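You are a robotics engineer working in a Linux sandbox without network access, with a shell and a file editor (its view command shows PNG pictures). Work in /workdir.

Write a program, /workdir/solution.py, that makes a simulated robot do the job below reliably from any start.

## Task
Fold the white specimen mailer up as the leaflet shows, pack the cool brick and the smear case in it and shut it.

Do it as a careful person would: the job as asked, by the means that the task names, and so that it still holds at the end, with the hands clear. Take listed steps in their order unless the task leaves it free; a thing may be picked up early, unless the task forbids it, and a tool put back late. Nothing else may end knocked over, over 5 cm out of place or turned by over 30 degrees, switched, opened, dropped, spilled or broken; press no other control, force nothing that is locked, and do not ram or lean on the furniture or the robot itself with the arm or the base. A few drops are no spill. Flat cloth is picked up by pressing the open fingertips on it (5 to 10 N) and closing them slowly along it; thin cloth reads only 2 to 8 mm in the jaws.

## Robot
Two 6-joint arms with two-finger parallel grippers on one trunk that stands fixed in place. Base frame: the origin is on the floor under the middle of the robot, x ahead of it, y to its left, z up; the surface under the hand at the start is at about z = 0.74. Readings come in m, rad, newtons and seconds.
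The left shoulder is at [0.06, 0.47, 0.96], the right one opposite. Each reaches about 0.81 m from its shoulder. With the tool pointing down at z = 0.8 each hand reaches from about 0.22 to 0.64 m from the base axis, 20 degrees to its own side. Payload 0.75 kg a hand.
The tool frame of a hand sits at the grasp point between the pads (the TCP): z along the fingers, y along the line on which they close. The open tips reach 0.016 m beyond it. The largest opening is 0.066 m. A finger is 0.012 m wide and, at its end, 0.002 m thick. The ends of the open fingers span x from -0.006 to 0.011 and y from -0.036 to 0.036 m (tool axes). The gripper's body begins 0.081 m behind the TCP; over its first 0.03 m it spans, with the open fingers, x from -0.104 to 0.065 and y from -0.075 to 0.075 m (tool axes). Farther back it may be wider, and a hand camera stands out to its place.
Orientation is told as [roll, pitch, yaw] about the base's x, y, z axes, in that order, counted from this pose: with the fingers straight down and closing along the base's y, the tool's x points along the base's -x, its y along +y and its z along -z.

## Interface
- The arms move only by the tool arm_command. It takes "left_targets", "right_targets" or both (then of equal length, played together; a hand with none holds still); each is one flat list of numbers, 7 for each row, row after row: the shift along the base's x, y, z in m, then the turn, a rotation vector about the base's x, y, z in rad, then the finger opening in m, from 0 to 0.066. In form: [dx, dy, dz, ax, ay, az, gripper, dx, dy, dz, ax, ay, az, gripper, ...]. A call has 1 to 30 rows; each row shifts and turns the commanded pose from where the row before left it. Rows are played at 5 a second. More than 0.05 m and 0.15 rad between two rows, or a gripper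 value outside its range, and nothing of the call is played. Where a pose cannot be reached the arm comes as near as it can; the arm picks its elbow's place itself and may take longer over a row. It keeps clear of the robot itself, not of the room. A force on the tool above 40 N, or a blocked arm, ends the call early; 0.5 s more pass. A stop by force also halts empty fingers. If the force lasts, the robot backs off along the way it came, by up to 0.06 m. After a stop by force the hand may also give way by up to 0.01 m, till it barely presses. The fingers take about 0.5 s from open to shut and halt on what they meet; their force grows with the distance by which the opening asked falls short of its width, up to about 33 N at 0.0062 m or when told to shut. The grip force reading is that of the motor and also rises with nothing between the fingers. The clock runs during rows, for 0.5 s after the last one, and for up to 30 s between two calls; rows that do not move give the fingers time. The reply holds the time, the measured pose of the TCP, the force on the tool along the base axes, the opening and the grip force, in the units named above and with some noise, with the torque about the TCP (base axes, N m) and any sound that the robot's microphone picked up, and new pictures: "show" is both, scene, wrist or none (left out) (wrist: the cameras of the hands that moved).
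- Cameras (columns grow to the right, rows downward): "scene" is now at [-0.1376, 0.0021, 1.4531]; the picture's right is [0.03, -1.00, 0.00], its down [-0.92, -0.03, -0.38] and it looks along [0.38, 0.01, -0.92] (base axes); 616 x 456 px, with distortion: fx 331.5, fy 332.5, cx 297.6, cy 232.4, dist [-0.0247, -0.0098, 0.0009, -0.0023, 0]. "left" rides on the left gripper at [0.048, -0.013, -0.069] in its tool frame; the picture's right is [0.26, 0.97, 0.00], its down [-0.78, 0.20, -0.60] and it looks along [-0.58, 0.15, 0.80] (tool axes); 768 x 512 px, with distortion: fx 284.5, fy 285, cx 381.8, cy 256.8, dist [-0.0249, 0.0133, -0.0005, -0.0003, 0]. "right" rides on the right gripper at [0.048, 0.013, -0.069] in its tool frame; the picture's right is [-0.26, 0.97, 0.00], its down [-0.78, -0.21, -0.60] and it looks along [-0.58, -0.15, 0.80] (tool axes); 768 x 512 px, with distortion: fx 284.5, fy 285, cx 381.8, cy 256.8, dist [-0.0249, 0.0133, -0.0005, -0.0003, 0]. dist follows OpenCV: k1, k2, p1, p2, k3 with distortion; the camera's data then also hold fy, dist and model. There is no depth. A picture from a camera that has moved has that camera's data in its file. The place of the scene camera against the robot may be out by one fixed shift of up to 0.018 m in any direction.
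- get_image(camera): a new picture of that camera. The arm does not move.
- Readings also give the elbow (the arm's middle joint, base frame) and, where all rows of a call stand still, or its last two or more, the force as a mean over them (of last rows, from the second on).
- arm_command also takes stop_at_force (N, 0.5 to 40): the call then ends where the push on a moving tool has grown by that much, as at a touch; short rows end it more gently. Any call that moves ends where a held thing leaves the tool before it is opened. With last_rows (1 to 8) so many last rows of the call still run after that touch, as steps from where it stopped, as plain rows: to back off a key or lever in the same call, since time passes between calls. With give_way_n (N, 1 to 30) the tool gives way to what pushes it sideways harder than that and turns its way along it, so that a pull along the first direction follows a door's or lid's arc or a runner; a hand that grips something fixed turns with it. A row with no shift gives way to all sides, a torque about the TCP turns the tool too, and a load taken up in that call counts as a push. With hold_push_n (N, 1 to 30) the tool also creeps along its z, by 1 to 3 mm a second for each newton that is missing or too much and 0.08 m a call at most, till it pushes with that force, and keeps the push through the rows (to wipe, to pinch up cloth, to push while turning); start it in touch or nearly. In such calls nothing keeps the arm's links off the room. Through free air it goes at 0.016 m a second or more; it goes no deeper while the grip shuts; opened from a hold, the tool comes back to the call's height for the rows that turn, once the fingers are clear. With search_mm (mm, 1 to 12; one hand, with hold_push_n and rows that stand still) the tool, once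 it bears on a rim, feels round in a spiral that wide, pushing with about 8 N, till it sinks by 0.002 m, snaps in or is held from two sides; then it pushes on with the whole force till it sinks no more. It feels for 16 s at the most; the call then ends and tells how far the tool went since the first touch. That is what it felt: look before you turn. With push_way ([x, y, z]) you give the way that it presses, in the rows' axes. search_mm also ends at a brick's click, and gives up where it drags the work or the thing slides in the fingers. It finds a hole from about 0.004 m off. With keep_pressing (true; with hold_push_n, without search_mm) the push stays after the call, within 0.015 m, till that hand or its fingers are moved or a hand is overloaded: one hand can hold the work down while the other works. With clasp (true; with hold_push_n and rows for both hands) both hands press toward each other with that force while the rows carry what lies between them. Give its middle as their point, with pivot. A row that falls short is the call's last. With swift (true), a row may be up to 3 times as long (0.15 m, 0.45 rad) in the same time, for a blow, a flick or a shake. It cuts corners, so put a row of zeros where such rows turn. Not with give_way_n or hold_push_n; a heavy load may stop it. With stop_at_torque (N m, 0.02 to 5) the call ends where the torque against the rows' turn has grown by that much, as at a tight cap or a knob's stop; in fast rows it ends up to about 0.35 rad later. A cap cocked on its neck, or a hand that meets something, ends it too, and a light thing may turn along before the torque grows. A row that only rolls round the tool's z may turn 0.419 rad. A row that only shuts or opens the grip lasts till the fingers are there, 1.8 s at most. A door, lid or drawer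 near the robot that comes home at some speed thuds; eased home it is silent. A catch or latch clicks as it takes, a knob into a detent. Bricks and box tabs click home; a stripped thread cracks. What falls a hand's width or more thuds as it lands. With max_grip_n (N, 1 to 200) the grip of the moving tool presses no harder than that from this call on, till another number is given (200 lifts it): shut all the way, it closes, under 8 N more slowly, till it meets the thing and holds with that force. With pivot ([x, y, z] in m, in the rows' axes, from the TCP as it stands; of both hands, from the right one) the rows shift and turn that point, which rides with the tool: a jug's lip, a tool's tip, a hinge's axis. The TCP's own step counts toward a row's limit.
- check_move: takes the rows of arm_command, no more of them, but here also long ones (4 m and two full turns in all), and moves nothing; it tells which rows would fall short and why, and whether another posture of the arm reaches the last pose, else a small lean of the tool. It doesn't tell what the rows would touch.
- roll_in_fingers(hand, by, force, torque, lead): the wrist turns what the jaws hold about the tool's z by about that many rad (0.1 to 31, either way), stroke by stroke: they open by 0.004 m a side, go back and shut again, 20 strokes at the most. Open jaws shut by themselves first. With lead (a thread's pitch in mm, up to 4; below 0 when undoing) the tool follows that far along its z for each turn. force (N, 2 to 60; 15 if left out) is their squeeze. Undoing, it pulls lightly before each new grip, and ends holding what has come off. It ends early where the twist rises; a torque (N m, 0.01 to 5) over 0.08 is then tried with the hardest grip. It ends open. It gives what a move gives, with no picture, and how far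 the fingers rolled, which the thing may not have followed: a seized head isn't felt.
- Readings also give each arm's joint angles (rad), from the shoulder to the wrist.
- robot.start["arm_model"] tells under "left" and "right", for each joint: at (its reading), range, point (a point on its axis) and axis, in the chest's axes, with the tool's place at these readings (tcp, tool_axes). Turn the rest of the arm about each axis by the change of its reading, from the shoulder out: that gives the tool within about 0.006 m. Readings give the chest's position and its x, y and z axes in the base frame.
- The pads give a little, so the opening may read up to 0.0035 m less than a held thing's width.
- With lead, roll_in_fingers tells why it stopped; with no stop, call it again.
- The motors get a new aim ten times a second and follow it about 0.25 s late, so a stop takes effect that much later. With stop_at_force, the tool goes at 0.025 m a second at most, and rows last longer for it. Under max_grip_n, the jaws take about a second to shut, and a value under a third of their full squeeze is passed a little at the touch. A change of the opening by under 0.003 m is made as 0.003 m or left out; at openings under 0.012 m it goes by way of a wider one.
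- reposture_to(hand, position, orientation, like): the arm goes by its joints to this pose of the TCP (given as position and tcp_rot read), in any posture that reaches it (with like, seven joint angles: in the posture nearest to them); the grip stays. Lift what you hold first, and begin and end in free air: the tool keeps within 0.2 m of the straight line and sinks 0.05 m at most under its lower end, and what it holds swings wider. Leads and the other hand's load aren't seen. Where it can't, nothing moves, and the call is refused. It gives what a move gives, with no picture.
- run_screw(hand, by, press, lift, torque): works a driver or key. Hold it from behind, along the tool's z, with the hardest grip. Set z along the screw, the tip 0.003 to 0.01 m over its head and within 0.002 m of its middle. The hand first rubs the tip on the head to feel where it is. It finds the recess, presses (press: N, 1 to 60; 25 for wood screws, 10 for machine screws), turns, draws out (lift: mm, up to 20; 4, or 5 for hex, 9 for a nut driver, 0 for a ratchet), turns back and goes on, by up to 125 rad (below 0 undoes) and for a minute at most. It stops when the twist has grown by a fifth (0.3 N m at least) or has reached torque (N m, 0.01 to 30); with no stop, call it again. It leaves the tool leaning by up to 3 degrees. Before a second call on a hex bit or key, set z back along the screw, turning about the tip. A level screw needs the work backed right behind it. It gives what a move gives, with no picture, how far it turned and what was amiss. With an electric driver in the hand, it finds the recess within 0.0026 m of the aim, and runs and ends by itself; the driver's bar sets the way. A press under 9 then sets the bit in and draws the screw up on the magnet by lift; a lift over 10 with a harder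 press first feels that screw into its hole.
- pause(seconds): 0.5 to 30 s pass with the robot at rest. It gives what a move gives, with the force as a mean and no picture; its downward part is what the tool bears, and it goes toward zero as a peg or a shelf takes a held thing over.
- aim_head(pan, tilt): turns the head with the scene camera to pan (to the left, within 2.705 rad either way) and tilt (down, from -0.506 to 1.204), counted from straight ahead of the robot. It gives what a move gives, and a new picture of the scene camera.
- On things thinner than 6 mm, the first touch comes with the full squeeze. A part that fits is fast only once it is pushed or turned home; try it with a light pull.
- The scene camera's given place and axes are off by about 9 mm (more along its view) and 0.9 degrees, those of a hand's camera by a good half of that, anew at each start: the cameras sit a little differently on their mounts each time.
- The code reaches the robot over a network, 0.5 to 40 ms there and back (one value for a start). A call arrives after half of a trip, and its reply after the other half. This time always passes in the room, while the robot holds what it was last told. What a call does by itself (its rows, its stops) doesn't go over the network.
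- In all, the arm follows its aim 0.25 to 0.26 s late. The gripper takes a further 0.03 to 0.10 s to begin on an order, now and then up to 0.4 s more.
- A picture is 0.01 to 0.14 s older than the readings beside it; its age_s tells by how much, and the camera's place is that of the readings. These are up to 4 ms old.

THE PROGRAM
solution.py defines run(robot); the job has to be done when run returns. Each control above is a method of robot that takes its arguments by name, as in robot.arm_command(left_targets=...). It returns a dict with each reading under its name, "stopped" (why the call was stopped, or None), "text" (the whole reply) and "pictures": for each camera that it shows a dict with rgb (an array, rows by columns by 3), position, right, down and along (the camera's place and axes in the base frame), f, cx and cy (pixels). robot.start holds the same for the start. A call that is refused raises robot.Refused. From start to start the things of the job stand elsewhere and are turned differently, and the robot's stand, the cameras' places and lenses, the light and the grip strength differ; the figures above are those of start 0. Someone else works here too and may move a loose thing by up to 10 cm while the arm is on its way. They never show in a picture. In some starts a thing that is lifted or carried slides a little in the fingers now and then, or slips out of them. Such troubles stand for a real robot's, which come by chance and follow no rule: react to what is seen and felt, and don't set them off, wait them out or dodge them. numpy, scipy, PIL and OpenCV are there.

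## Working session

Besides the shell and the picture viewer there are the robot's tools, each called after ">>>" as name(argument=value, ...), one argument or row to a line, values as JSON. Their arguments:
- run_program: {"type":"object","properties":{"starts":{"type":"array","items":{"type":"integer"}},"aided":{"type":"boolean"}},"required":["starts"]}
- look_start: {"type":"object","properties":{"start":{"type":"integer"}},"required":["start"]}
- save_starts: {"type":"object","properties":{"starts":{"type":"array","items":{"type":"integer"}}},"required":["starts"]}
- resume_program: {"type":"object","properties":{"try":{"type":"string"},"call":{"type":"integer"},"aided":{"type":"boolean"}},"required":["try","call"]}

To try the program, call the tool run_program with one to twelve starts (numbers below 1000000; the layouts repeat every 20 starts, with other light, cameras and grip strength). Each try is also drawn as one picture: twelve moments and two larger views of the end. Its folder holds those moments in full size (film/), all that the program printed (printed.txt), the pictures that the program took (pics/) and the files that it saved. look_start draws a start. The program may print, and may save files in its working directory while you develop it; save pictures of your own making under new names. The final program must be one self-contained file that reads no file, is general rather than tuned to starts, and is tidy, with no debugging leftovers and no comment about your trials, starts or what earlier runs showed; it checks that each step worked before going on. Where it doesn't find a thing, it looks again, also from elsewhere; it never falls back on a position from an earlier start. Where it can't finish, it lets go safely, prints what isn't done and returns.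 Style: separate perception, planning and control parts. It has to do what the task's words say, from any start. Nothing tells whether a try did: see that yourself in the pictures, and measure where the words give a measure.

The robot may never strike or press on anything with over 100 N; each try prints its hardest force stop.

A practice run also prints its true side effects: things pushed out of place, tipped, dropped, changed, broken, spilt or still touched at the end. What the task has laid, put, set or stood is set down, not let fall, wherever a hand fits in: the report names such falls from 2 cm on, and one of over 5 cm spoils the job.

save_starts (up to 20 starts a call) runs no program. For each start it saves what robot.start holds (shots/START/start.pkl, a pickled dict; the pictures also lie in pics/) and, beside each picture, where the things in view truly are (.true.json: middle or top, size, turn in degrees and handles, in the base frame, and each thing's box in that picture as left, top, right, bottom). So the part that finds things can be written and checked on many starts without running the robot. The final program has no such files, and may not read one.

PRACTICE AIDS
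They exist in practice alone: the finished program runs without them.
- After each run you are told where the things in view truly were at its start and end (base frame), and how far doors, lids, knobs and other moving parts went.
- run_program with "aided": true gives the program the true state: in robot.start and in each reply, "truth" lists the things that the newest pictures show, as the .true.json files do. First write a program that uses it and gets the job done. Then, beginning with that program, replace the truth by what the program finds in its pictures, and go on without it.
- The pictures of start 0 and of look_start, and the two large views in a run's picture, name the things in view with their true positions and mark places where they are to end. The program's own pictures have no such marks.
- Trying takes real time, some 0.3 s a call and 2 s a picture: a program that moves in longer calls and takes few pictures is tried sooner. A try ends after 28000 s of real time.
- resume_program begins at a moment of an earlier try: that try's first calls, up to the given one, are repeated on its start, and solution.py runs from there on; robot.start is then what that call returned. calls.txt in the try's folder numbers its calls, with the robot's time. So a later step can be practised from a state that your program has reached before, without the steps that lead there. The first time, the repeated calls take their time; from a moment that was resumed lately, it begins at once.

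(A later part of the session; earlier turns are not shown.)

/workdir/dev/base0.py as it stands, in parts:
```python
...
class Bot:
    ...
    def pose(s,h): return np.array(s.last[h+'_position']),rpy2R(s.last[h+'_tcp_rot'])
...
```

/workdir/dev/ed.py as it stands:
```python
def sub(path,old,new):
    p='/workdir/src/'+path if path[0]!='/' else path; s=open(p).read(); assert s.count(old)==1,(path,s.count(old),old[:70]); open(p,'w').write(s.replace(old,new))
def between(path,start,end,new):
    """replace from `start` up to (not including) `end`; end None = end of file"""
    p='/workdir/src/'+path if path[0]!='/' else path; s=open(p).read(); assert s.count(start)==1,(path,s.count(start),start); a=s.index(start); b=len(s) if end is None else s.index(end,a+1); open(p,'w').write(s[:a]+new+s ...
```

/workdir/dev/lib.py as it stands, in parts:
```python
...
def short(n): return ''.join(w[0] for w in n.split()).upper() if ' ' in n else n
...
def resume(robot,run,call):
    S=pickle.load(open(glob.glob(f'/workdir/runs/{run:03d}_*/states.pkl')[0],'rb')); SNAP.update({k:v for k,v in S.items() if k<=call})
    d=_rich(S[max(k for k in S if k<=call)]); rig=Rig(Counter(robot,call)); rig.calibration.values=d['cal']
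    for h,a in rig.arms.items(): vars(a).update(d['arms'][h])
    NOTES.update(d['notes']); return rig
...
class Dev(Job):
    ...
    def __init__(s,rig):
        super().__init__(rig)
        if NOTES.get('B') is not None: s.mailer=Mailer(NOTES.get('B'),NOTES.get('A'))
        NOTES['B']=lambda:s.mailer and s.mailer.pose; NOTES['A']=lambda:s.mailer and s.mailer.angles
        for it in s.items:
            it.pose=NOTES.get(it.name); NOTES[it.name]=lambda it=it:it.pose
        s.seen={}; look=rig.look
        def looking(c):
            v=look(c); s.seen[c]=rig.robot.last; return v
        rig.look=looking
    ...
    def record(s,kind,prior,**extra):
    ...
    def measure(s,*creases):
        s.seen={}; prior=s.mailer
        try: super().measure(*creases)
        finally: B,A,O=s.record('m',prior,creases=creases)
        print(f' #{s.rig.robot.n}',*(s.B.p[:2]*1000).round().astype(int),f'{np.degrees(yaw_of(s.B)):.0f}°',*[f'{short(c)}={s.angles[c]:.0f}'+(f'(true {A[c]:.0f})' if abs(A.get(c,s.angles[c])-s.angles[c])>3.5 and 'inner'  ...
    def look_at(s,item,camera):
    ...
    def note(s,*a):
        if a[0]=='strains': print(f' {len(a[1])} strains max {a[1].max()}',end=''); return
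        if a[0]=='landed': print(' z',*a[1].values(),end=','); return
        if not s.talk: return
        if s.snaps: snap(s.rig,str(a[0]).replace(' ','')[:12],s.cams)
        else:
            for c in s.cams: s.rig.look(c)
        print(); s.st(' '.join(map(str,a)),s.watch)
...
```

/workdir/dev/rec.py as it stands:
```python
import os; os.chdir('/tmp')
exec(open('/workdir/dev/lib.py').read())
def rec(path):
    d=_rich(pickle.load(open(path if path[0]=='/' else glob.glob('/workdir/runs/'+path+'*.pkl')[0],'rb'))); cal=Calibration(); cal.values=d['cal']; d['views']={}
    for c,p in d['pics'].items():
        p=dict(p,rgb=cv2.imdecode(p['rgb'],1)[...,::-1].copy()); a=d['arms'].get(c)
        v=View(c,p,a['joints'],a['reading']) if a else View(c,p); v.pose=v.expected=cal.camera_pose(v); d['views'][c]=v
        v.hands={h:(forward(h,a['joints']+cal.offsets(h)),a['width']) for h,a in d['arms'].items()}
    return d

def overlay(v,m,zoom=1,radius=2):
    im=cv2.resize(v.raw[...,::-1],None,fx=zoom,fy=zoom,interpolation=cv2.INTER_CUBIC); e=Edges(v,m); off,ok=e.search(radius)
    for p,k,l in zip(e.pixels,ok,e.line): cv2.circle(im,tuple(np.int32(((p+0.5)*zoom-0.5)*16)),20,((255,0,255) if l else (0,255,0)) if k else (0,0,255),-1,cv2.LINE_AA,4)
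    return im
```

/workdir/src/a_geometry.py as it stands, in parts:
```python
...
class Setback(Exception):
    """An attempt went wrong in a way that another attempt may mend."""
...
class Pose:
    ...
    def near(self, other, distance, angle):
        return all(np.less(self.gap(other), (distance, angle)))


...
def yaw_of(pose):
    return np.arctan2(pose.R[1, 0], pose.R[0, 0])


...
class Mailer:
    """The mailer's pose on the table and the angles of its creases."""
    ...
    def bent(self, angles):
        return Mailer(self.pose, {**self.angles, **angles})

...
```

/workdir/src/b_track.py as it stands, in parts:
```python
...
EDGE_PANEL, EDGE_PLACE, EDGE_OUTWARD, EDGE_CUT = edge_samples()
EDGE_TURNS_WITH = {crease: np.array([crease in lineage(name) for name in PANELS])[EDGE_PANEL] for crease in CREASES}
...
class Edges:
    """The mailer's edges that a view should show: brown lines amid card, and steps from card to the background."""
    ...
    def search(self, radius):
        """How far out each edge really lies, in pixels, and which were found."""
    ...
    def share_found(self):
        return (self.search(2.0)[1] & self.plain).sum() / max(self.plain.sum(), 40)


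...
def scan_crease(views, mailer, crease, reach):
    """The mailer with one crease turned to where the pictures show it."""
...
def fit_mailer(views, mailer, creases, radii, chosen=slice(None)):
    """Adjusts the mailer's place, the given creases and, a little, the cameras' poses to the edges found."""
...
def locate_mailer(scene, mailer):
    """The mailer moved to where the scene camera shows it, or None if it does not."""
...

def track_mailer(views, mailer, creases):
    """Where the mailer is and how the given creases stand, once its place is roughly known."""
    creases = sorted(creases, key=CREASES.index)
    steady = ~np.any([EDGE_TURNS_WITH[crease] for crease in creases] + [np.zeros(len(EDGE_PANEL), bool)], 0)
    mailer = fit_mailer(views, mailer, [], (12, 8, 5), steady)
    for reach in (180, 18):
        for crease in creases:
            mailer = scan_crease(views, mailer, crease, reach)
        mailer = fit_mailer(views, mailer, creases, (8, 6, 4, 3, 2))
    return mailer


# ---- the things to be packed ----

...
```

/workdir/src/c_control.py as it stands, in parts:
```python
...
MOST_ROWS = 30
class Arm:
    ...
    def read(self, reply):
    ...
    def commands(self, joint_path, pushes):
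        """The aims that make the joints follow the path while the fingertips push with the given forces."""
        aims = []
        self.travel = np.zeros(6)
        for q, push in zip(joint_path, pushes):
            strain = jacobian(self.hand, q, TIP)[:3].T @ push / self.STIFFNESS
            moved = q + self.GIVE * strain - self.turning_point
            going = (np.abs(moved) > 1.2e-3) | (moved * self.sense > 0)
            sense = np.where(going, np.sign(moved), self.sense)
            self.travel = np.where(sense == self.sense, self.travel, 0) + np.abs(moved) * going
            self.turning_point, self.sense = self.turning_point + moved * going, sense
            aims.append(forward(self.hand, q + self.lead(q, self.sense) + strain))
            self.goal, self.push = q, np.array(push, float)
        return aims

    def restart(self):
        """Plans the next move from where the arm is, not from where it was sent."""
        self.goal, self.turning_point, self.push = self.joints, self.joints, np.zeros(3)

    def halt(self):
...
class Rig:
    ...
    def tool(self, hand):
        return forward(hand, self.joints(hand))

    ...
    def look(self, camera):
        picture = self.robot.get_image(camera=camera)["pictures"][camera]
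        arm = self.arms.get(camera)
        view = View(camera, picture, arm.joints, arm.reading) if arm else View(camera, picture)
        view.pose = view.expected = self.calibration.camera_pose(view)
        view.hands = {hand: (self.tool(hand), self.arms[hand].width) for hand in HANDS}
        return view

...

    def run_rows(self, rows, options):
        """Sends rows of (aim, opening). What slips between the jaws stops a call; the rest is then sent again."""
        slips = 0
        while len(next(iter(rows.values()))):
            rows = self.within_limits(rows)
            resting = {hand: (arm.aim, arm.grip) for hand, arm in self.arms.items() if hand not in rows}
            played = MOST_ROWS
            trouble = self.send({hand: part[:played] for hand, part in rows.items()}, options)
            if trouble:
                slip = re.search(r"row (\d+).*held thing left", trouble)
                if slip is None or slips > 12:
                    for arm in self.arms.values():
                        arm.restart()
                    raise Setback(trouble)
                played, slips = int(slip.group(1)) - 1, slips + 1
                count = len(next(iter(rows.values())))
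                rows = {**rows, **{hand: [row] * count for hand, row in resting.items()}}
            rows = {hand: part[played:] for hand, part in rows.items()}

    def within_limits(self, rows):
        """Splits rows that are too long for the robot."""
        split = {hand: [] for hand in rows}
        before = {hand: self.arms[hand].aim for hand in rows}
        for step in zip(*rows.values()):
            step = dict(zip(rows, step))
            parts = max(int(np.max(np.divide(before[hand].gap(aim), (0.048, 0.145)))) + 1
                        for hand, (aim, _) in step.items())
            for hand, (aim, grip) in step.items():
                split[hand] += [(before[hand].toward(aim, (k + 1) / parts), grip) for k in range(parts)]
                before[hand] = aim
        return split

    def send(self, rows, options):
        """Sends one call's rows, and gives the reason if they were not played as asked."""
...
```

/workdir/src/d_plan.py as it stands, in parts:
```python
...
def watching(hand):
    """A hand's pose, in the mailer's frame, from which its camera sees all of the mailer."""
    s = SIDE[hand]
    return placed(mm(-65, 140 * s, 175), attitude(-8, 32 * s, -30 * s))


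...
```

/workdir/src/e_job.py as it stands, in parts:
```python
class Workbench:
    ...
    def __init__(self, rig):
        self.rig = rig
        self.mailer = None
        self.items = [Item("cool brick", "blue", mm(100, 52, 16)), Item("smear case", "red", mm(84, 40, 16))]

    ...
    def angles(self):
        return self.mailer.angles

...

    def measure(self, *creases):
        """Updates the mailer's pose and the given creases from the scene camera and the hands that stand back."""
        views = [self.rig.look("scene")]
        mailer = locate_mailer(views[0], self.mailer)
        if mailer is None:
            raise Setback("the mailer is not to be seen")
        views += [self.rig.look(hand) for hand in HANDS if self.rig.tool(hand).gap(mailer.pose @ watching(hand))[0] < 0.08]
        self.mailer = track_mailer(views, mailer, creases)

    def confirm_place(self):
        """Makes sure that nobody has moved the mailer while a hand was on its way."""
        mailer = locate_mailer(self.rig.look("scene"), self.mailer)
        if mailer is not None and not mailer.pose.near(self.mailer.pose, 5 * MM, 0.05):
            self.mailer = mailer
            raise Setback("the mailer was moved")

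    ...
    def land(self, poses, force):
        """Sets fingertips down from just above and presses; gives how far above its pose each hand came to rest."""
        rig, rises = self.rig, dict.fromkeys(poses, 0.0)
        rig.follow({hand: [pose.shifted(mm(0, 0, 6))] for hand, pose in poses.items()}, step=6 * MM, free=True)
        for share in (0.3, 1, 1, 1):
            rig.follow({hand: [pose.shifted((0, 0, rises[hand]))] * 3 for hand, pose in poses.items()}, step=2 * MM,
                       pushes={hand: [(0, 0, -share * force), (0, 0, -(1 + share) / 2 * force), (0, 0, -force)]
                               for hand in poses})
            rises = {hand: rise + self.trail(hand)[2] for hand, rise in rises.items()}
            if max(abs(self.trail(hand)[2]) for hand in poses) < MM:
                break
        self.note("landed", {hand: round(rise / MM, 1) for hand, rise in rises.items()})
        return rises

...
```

```bash
cd /workdir && python3 - <<'E'
exec(open('/workdir/dev/ed.py').read())
between('b_track.py','def track_mailer','# ---- the things to be packed','''def refine_mailer(views, mailer, creases):
    """Where the mailer is and how the given creases stand, once its place is roughly known."""
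    for view in views:
        view.pose = view.expected
    steady = ~np.any([EDGE_TURNS_WITH[crease] for crease in creases] + [np.zeros(len(EDGE_PANEL), bool)], 0)
    if sum(Edges(view, mailer, steady).plain.sum() for view in views) > 100:
        mailer = fit_mailer(views, mailer, [], (12, 8, 5), steady)
    for reach in (180, 18):
        for crease in creases:
            mailer = scan_crease(views, mailer, crease, reach)
        mailer = fit_mailer(views, mailer, creases, (8, 6, 4, 3, 2))
    return mailer


def track_mailer(views, guesses, creases):
    """The mailer as the views show it, the first being the scene camera's, and the share of its edges that they show.

    The guesses are tried in turn till one leads to a good fit.
    """
    best, most = None, 0.0
    for guess in guesses:
        views[0].pose = views[0].expected
        mailer = refine_mailer(views, locate_mailer(views[0], guess) or guess, sorted(creases, key=CREASES.index))
        share = np.mean([Edges(view, mailer).share_found() for view in views])
        if share > most:
            best, most = mailer, share
        if most > 0.85:
            break
    return best, most


def shape_guesses(expected, before):
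    """How the mailer may look after an attempt: as expected, halfway there, or as it was."""
    guesses = [expected]
    if max(abs(expected.angles[crease] - before[crease]) for crease in CREASES) > 15:
        for share in (0.65, 0.0):
            guesses.append(expected.bent({crease: angle + share * (expected.angles[crease] - angle)
                                          for crease, angle in before.items()}))
    return guesses


''')
between('e_job.py','    def measure(self','    def confirm_place','''    def measure(self, *creases):
        """Updates the mailer's pose and the given creases from the scene camera and the hands that stand back."""
        cameras = [hand for hand in HANDS if self.rig.tool(hand).near(self.mailer.pose @ watching(hand), 0.08, 0.5)]
        views = [self.rig.look(camera) for camera in ("scene", *cameras)]
        mailer, self.certainty = track_mailer(views, shape_guesses(self.mailer, self.last_seen), creases)
        if self.certainty < 0.45:
            raise Setback("the mailer is not to be seen")
        self.mailer, self.last_seen = mailer, dict(mailer.angles)

''')
sub('e_job.py','''        self.mailer = None
''','''        self.mailer = None                               # as last seen, and as the moves since should have left it
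        self.last_seen = dict.fromkeys(CREASES, 0.0)     # its creases when it was last measured
        self.certainty = 0.0                             # the share of its edges that were then found
''')
sub('/workdir/dev/lib.py',"for c in sorted(creases,key=CREASES.index)],end=';')","for c in sorted(creases,key=CREASES.index)],*([f'c{s.certainty:.2f}'] if s.certainty<0.85 else []),end=';')")
sub('/workdir/dev/lib.py',"s.seen={}; prior=s.mailer\n","s.seen={}; prior=s.mailer; before=s.last_seen\n")
sub('/workdir/dev/lib.py',"s.record('m',prior,creases=creases)","s.record('m',prior,creases=creases,before=before)")
sub('/workdir/dev/lib.py',"s.mailer=Mailer(NOTES.get('B'),NOTES.get('A'))","s.mailer=Mailer(NOTES.get('B'),NOTES.get('A')); s.last_seen=dict(s.angles)")
sub('/workdir/dev/lib.py',"glob.glob(f'/workdir/runs/{run:03d}_*/states.pkl')[0]","f'/workdir/runs/{run}/states.pkl'")
# benign stops
between('c_control.py','    def run_rows','    def within_limits','''    def run_rows(self, rows, options):
        """Sends rows of (aim, opening), going on after stops that mean no harm."""
        stops = 0
        while len(next(iter(rows.values()))):
            rows = self.within_limits(rows)
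            count = len(next(iter(rows.values())))
            resting = {hand: [(arm.aim, arm.grip)] * count for hand, arm in self.arms.items() if hand not in rows}
            before = {hand: arm.reading for hand, arm in self.arms.items()}
            played = MOST_ROWS
            trouble = self.send({hand: part[:played] for hand, part in rows.items()}, options)
            if trouble:
                stop = re.search(r"row (\\d+) \\((left|right) hand\\)", trouble)
                stops += 1 if "held thing left" in trouble else 4
                if stop is None or stops > 12 or not self.harmless(trouble, stop.group(2), before):
                    for arm in self.arms.values():
                        arm.restart()
                    raise Setback(trouble.split(";")[0])
                played, rows = int(stop.group(1)) - 1, {**rows, **resting}
            rows = {hand: part[played:] for hand, part in rows.items()}

    def harmless(self, trouble, hand, before):
        """Whether a stop came of card slipping between the jaws, or of a jolt to a hand that only holds the work down."""
        arm = self.arms[hand]
        jolt = "force on the tool" in trouble and arm.holding and arm.reading.near(before[hand], 4 * MM, 0.03)
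        return jolt or "held thing left" in trouble

''')
sub('c_control.py','''        aims = []
        self.travel = np.zeros(6)
''','''        aims = []
        self.travel = np.zeros(6)
        self.holding &= np.allclose(joint_path[-1], self.goal, atol=1e-4)
''')
sub('c_control.py','''        self.goal, self.turning_point, self.push = self.joints, self.joints, np.zeros(3)
''','''        self.goal, self.turning_point, self.push, self.holding = self.joints, self.joints, np.zeros(3), False
''')
sub('e_job.py','''        self.note("landed",''','''        for hand in poses:
            rig.arms[hand].holding = True
        self.note("landed",''')
E
cat > dev/vt.py <<'E'
"""python3 dev/vt.py 'glob' [draw]: test the tracker on recorded measurements"""
import sys,time
exec(open('/workdir/dev/rec.py').read())
rows=[]
for f in sorted(glob.glob('/workdir/runs/'+sys.argv[1]+'*.pkl')):
    d=rec(f); V=[d['views'][c] for c in ('scene','left','right') if c in d['views']]; t=time.time()
    C=[c for c in d['creases'] if not c.endswith('top')]; m0=Mailer(d['prior']['pose'],d['prior']['angles'])
    m,cert=track_mailer(V,shape_guesses(m0,d.get('before') or {**m0.angles,'lid':-30,'tuck':63}),C)
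    print(f[14:-4],((m.pose.p-d['B'].p)[:2]*1000).round(1),np.degrees(yaw_of(m.pose)-yaw_of(d['B'])).round(1),*[f"{short(c)}={m.angles[c]:.0f}"+(f"({m.angles[c]-d['A'][c]:+.1f})" if c in d['A'] else '') for c in C],'|',round(cert,2),*[round(Edges(v,m).share_found(),2) for v in V],f'{time.time()-t:.1f}s') if d['B'] else print(f[14:-4],(m.pose.p*1000).round(),*[f"{short(c)}={m.angles[c]:.0f}" for c in C],round(cert,2))
    if len(sys.argv)>2 and len(V)==3: rows.append(np.hstack([overlay(V[0],m,3)[3*125:3*125+512,3*200:3*400]]+[overlay(v,m)[::-1,::-1] for v in V[1:]]))
if rows: cv2.imwrite('/tmp/a.png',cv2.resize(np.vstack(rows[:4]),None,fx=0.8,fy=0.8,interpolation=cv2.INTER_AREA))
E
python3 dev/vt.py '071_start3/m_6[25]'; python3 dev/vt.py '071_start16/m_4[47]' draw
```

```text
071_start3/m_629 [-0.6  6.8] 0.4 lid=-40(-2.3) LW=93(-0.4) | 0.84 0.8 0.9 0.82 4.2s
071_start3/m_654 [-0.   6.3] 0.5 front=91(+0.1) back=93(+2.0) lid=46(-3.2) tuck=59(+3.7) | 0.81 0.86 0.79 0.78 21.2s
071_start16/m_447 [-3.9  1.5] 0.5 front=83 back=90 lid=-34 RO=49(-3.1) RI=59(-6.3) | 0.85 0.98 0.84 0.73 35.3s
071_start16/m_478 [-4.1  2. ] 0.8 front=83 back=87 lid=-37 RO=48(-2.6) RI=46(-21.5) | 0.87 0.9 0.88 0.83 10.9s
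```

View /tmp/a.png

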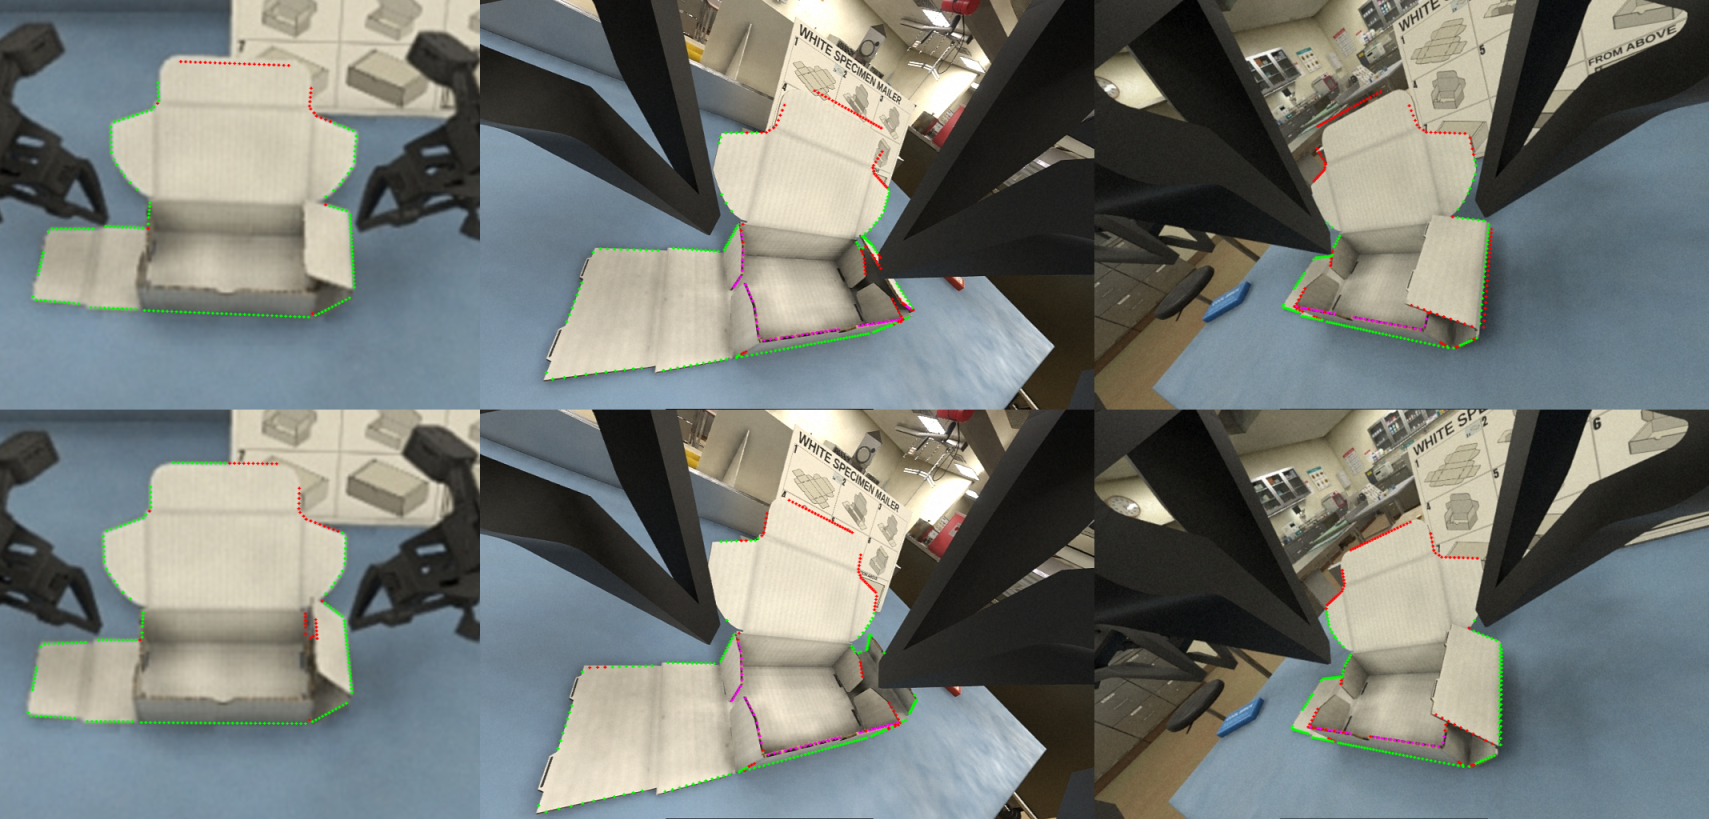

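```bash
cd /workdir && wc -l src/*.py dev/*.py && cat src/a_geometry.py
```

```text
   354 src/a_geometry.py
   259 src/b_perception.py
   284 src/b_track.py
   232 src/c_control.py
   225 src/d_plan.py
   281 src/e_job.py
   503 src/f_fold.py
   111 src/g_job.py
    20 dev/base0.py
    14 dev/cam0.py
    66 dev/clear.py
    78 dev/dry.py
     5 dev/ed.py
    67 dev/fit0.py
    16 dev/it.py
    16 dev/kin0.py
    33 dev/kin1.py
   172 dev/lib.py
    12 dev/log.py
    14 dev/rec.py
    12 dev/sheet.py
    11 dev/vt.py
  2785 total
"""Folds the specimen mailer, packs the cool brick and the smear case, and shuts the lid."""
import re
from contextlib import suppress
from functools import cached_property, lru_cache

import cv2
import numpy as np
from scipy.optimize import least_squares
from scipy.spatial import ConvexHull
from scipy.spatial.transform import Rotation

# ======================================================================================
# Geometry: frames, the arms, the hands and the mailer
# ======================================================================================

MM = 0.001
HANDS = ("left", "right")
SIDE = {"left": 1, "right": -1}
OTHER = {"left": "right", "right": "left"}
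TABLE_Z = 0.74
PLATFORM_FRONT, PLATFORM_TOP = 0.201, 0.848                            # the robot's own deck, with a margin
LEAFLET_FOOT, LEAFLET_LEAN, LEAFLET_TOP = 0.60, np.radians(29), 1.02   # the hands stay on this side of the leaflet
OPEN = 0.066
TIP = np.array([3.5 * MM, 0, 16.5 * MM])
TIP_EDGES, TIP_THICKNESS = (-2 * MM, 9 * MM), 1.5 * MM


class Setback(Exception):
    """An attempt went wrong in a way that another attempt may mend."""


class Unfinished(Exception):
    """A step of the job could not be done."""


def mm(*values):
    return np.array(values, float) * MM


def rot_x(a):
    c, s = np.cos(a), np.sin(a)
    return np.array([[1.0, 0, 0], [0, c, -s], [0, s, c]])


def rot_y(a):
    c, s = np.cos(a), np.sin(a)
    return np.array([[c, 0, s], [0, 1.0, 0], [-s, 0, c]])


def rot_z(a):
    c, s = np.cos(a), np.sin(a)
    return np.array([[c, -s, 0], [s, c, 0], [0, 0, 1.0]])


def rot_vec(v):
    return cv2.Rodrigues(np.asarray(v, float))[0]


def vec_rot(matrix):
    return Rotation.from_matrix(matrix).as_rotvec()


def unit(v):
    v = np.asarray(v, float)
    return v / np.linalg.norm(v)


def dots(a, b):
    return (a * b).sum(-1)


def wrap(angle):
    return (angle + np.pi) % (2 * np.pi) - np.pi


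class Pose:
    """A rigid placement: rotation matrix R and position p."""

    def __init__(self, p=(0, 0, 0), R=None):
        self.p = np.array(p, float)
        self.R = np.eye(3) if R is None else np.array(R, float)

    def __matmul__(self, other):
        if isinstance(other, Pose):
            return Pose(self.p + self.R @ other.p, self.R @ other.R)
        return np.asarray(other, float) @ self.R.T + self.p

    def inverse(self):
        return Pose(-self.R.T @ self.p, self.R.T)

    def shifted(self, by):
        return Pose(self.p + by, self.R)

    def toward(self, other, share):
        turn = vec_rot(other.R @ self.R.T)
        return Pose(self.p + share * (other.p - self.p), rot_vec(share * turn) @ self.R)

    def gap(self, other):
        """Distance and angle to another pose."""
        return np.linalg.norm(other.p - self.p), np.linalg.norm(vec_rot(other.R @ self.R.T))

    def near(self, other, distance, angle):
        return all(np.less(self.gap(other), (distance, angle)))


def nudge(six):
    """The small pose change given by a rotation vector and a shift."""
    return Pose(six[3:6], rot_vec(six[:3]))


def table_pose(x, y, yaw, z=TABLE_Z):
    return Pose((x, y, z), rot_z(yaw))


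def yaw_of(pose):
    return np.arctan2(pose.R[1, 0], pose.R[0, 0])


# ---- the arms ----

FINGERS_DOWN = np.diag([-1.0, 1.0, -1.0])
UPPER_ARM, FOREARM, FOREARM_RADIUS, WRIST_TO_TCP = np.array([0.05955, 0, 0.3]), 0.3, 0.045, 0.2
JOINT_RANGE = np.array([[-3.054, 3.054], [-1.815, 1.221], [0.035, 3.106],
                        [-3.054, 3.054], [-1.832, 2.199], [-3.054, 3.054]])


def shoulder(hand):
    return np.array([0.06, 0.47 * SIDE[hand], 0.96])


def arm_chain(hand, q):
    """Tool pose, and a point on each joint's axis with that axis, at joint angles q."""
    s = -SIDE[hand]
    waist = rot_z(s * q[0])
    upper = waist @ rot_y(q[1])
    fore = upper @ rot_y(q[2])
    rolled = fore @ rot_z(s * q[3])
    tool = rolled @ rot_y(q[4]) @ rot_z(s * q[5])
    root = shoulder(hand)
    elbow = root + upper @ UPPER_ARM
    wrist = elbow + FOREARM * fore[:, 2]
    points = np.array([root, root, elbow, wrist, wrist, wrist])
    axes = np.array([(0, 0, s), waist[:, 1], waist[:, 1], s * fore[:, 2], rolled[:, 1], s * tool[:, 2]])
    return Pose(wrist + WRIST_TO_TCP * tool[:, 2], tool), points, axes


def forward(hand, q):
    return arm_chain(hand, q)[0]


def inverse(hand, pose, like=None):
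    """Elbow-up joint angles for a tool pose, with the wrist posture nearest to `like`; None if too far."""
    s = -SIDE[hand]
    wrist = pose.p - WRIST_TO_TCP * pose.R[:, 2] - shoulder(hand)
    upper, bend = np.linalg.norm(UPPER_ARM), np.arctan2(UPPER_ARM[0], UPPER_ARM[2])
    cosine = (wrist @ wrist - upper ** 2 - FOREARM ** 2) / (2 * upper * FOREARM)
    if abs(cosine) > 1:
        return None
    heading, elbow = np.arctan2(wrist[1], wrist[0]), np.arccos(cosine)
    lift = (np.arctan2(np.hypot(wrist[0], wrist[1]), wrist[2]) - bend
            - np.arctan2(FOREARM * np.sin(elbow), upper + FOREARM * cosine))
    rest = (rot_z(heading) @ rot_y(lift + elbow + bend)).T @ pose.R
    roll, pitch = np.arctan2(rest[1, 2], rest[0, 2]), np.arccos(np.clip(rest[2, 2], -1, 1))
    spin = np.arctan2(rest[2, 1], -rest[2, 0])
    plain = np.array([s * heading, lift, elbow + bend, s * roll, pitch, s * spin])
    if like is None:
        return plain
    flipped = np.r_[plain[:3], wrap(plain[3] + np.pi), -pitch, wrap(plain[5] + np.pi)]
    return min(plain, flipped, key=lambda q: np.abs(q - like).sum())


def joint_margin(q):
    return min((q - JOINT_RANGE[:, 0]).min(), (JOINT_RANGE[:, 1] - q).min())


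def weight_torques(hand, q):
    """Rough torque of the arm's own weight about each joint."""
    tool, points, axes = arm_chain(hand, q)
    lumps = ((0.8, (points[1] + points[2]) / 2, 1), (0.9, (points[2] + points[4]) / 2, 2),
             (0.9, (points[4] + tool.p) / 2, 5))
    torques = np.zeros(6)
    for mass, centre, last in lumps:
        arm = centre - points[:last + 1]
        torques[:last + 1] += 9.8 * mass * (arm[:, 0] * axes[:last + 1, 1] - arm[:, 1] * axes[:last + 1, 0])
    return torques


def jacobian(hand, q, point=(0, 0, 0)):
    """Speed of a point of the tool (three rows) and turn of the tool (three rows) for each joint."""
    tool, points, axes = arm_chain(hand, q)
    return np.vstack([np.cross(axes, tool @ point - points).T, axes.T])


# ---- the hands ----

class Solid:
    """A convex part of the hand, spanned by boxes that are given as ranges of x, y and z in mm."""

    def __init__(self, *boxes):
        corners = mm(*[(a, b, c) for x, y, z in boxes for a in x for b in y for c in z])
        hull = ConvexHull(corners)
        self.planes = np.unique(hull.equations.round(7), axis=0)
        edges = {tuple(sorted(face[[k, k - 1]])) for face in hull.simplices for k in range(3)}
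        skin = np.vstack([np.linspace(corners[a], corners[b], int(np.linalg.norm(corners[a] - corners[b]) / 0.025) + 2)
                          for a, b in edges])
        self.skin = np.unique(skin.round(4), axis=0)

    def distances(self, points):
        return (points @ self.planes[:, :3].T + self.planes[:, 3]).max(1)

    def hides(self, eye, points):
        outside = self.planes[:, :3] @ eye + self.planes[:, 3]
        rate = (points - eye) @ self.planes[:, :3].T + 1e-12
        entry, leaving = np.where(rate < 0, -outside / rate, 0).max(1), np.where(rate > 0, -outside / rate, 1).min(1)
        return (entry < leaving) & (outside.max() > 2 * MM)

    def last_exit(self, points, way):
        """How far the points must go that way till the last of them has left the solid."""
        rate = self.planes[:, :3] @ way + 1e-9
        crossing = -(points @ self.planes[:, :3].T + self.planes[:, 3]) / rate
        entry, leaving = crossing[:, rate < 0].max(1), crossing[:, rate > 0].min(1)
        return leaving[entry < leaving].max(initial=0.0)


@lru_cache(None)
def hand_solids(hand, opening_mm):
    half, lens = opening_mm / 2, -13 * SIDE[hand]
    sections = (((-2, 9), 2, 16.5), ((-17, 17), 20, -20), ((-24, 25), 30, -40), ((-25, 25), 40, -81))
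    fingers = [Solid(*[(x, (s * half, s * (half + thick)), (z,)) for x, thick, z in sections]) for s in (1, -1)]
    return fingers + [Solid(((-35, 22), (-75, 75), (-81, -120))),
                      Solid(((-120, -57), (-21, 21), (-87, -135)), ((-30,), (-21, 21), (-100, -135))),
                      Solid(((36, 65), (lens - 16, lens + 16), (-62, -110)), ((20,), (lens - 16, lens + 16), (-81, -110))),
                      Solid(((-38, 38), (-38, 38), (-120, -235)))]


def hand_skin(hand, tool, opening):
    return tool @ np.vstack([solid.skin for solid in hand_solids(hand, round(opening / MM))])


# ---- the mailer: u runs from the front wall to the lid, v to the left, w up ----

CARD = 2.8 * MM
BASE_U, BASE_V = 56.5 * MM, 98.2 * MM
EAR_V, TOP_V, INNER_V, INNER_END = 94.8 * MM, 156.4 * MM, 163.1 * MM, 220.4 * MM
LID_U, TUCK_U, TUCK_END, WING_V = 114.4 * MM, 224.4 * MM, 276.9 * MM, 87.2 * MM


class Panel:
    """One flat piece of the blank: its outline (mm), and the crease that joins it to its parent."""

    def __init__(self, parent, pivot, axis, outline):
        self.parent = parent
        self.pivot = np.array([pivot[0], pivot[1], CARD / 2])
        self.axis = np.array([axis[0], axis[1], 0.0])
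        points = np.array(outline, float) * MM
        ahead = np.roll(points, -1, 0)
        anticlockwise = (points[:, 0] * ahead[:, 1] - points[:, 1] * ahead[:, 0]).sum() > 0
        self.outline = points if anticlockwise else points[::-1]


def blank_panels():
    def both_sides(half):
        return half + [(u, -v) for u, v in half[::-1]]

    def both_ends(half):
        return half + [(-u, v) for u, v in half[::-1]]

    ear = [(59.5, 94.8), (59.5, 144.3), (63.5, 148.2), (96.7, 148.2), (110.8, 123.1), (112.6, 94.8)]
    wing = [(117.2, 87.2), (118.8, 96), (122.6, 104), (129, 112), (137.8, 120), (149.6, 128.4),
            (163.7, 136.6), (200.9, 136.6), (218.4, 87.2)]
    panels = {
        "base": Panel(None, (0, 0), (1, 0), both_sides([(-56.5, 98.2), (56.5, 98.2)])),
        "front": Panel("base", (-BASE_U, 0), (0, 1), both_sides(
            [(-104.2, 3), (-107.5, 8.3), (-114.7, 11), (-114.7, 96.3), (-56.5, 96.3)])),
        "back": Panel("base", (BASE_U, 0), (0, -1), both_sides([(56.5, 96.3), (114.4, 96.3)])),
        "lid": Panel("back", (LID_U, 0), (0, -1), both_sides([(114.4, 88.3), (224.4, 88.3)])),
        "tuck": Panel("lid", (TUCK_U, 0), (0, -1), both_sides(
            [(224.4, 82.7), (255, 82.7), (263.5, 81), (270.5, 76.3), (275.2, 69.3), (276.9, 61)])),
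    }
    for side, s in SIDE.items():
        def add(name, parent, v, outline):
            panels[f"{side} {name}"] = Panel(parent, (0, s * v), (s, 0), [(a, s * b) for a, b in outline])

        add("front ear", "front", EAR_V, [(-u, v) for u, v in ear])
        add("back ear", "back", EAR_V, ear)
        add("wing", "lid", WING_V, wing)
        add("outer", "base", BASE_V, both_ends([(58, 98.2), (58, 156.4)]))
        add("top", f"{side} outer", TOP_V, both_ends([(54, 156.4), (54, 163.1)]))
        add("inner", f"{side} top", INNER_V, both_ends([(54, 163.1), (50.8, 220.4)]))
    return panels


PANELS = blank_panels()
CREASES = [name for name in PANELS if name != "base"]


def panel_poses(angles):
    """Where each panel is in the mailer's frame, for crease angles in degrees (flat where not given)."""
    poses = {"base": Pose()}
    for name in CREASES:
        panel = PANELS[name]
        turn = rot_vec(panel.axis * np.radians(angles.get(name, 0.0)))
        poses[name] = poses[panel.parent] @ Pose(panel.pivot - turn @ panel.pivot, turn)
    return poses


def inside_polygon(outline, points):
    a, b = outline[None], np.roll(outline, -1, 0)[None]
    x, y = points[:, :1], points[:, 1:2]
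    straddles = (a[..., 1] > y) != (b[..., 1] > y)
    crossing = a[..., 0] + (y - a[..., 1]) * (b[..., 0] - a[..., 0]) / (b[..., 1] - a[..., 1] + 1e-12)
    return (straddles & (x < crossing)).sum(1) % 2 == 1


@lru_cache(None)
def panel_points(name):
    """Points spread over a panel and along its outline, halfway through the card."""
    outline = PANELS[name].outline
    low, high = outline.min(0) + 5 * MM, outline.max(0)
    grid = np.mgrid[low[0]:high[0]:12 * MM, low[1]:high[1]:12 * MM].reshape(2, -1).T
    rim = [np.linspace(a, b, int(np.linalg.norm(b - a) / (6 * MM)) + 2)[1:]
           for a, b in zip(outline, np.roll(outline, -1, 0))]
    points = np.vstack([grid[inside_polygon(outline, grid)], *rim])
    return np.c_[points, np.full(len(points), CARD / 2)]


class Mailer:
    """The mailer's pose on the table and the angles of its creases."""

    def __init__(self, pose, angles=None):
        self.pose = pose
        self.angles = {**dict.fromkeys(CREASES, 0.0), **(angles or {})}

    def bent(self, angles):
        return Mailer(self.pose, {**self.angles, **angles})

    def panels(self):
        return {name: self.pose @ pose for name, pose in panel_poses(self.angles).items()}

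    def points(self):
        return np.vstack([pose @ panel_points(name) for name, pose in self.panels().items()])


class Item:
    """A flat block to be packed; the x axis of its pose runs along its length."""

    def __init__(self, name, colour, size):
        self.name, self.colour, self.size = name, colour, size
        self.pose = None       # where it lies, if that is known
        self.hand = None       # the hand that carries it
        self.grip = None       # that hand's pose in the item's frame

    def points(self):
        return self.pose @ (np.mgrid[-0.5:0.5:9j, -0.5:0.5:5j, 1:1:1j].reshape(3, -1).T * self.size)
```

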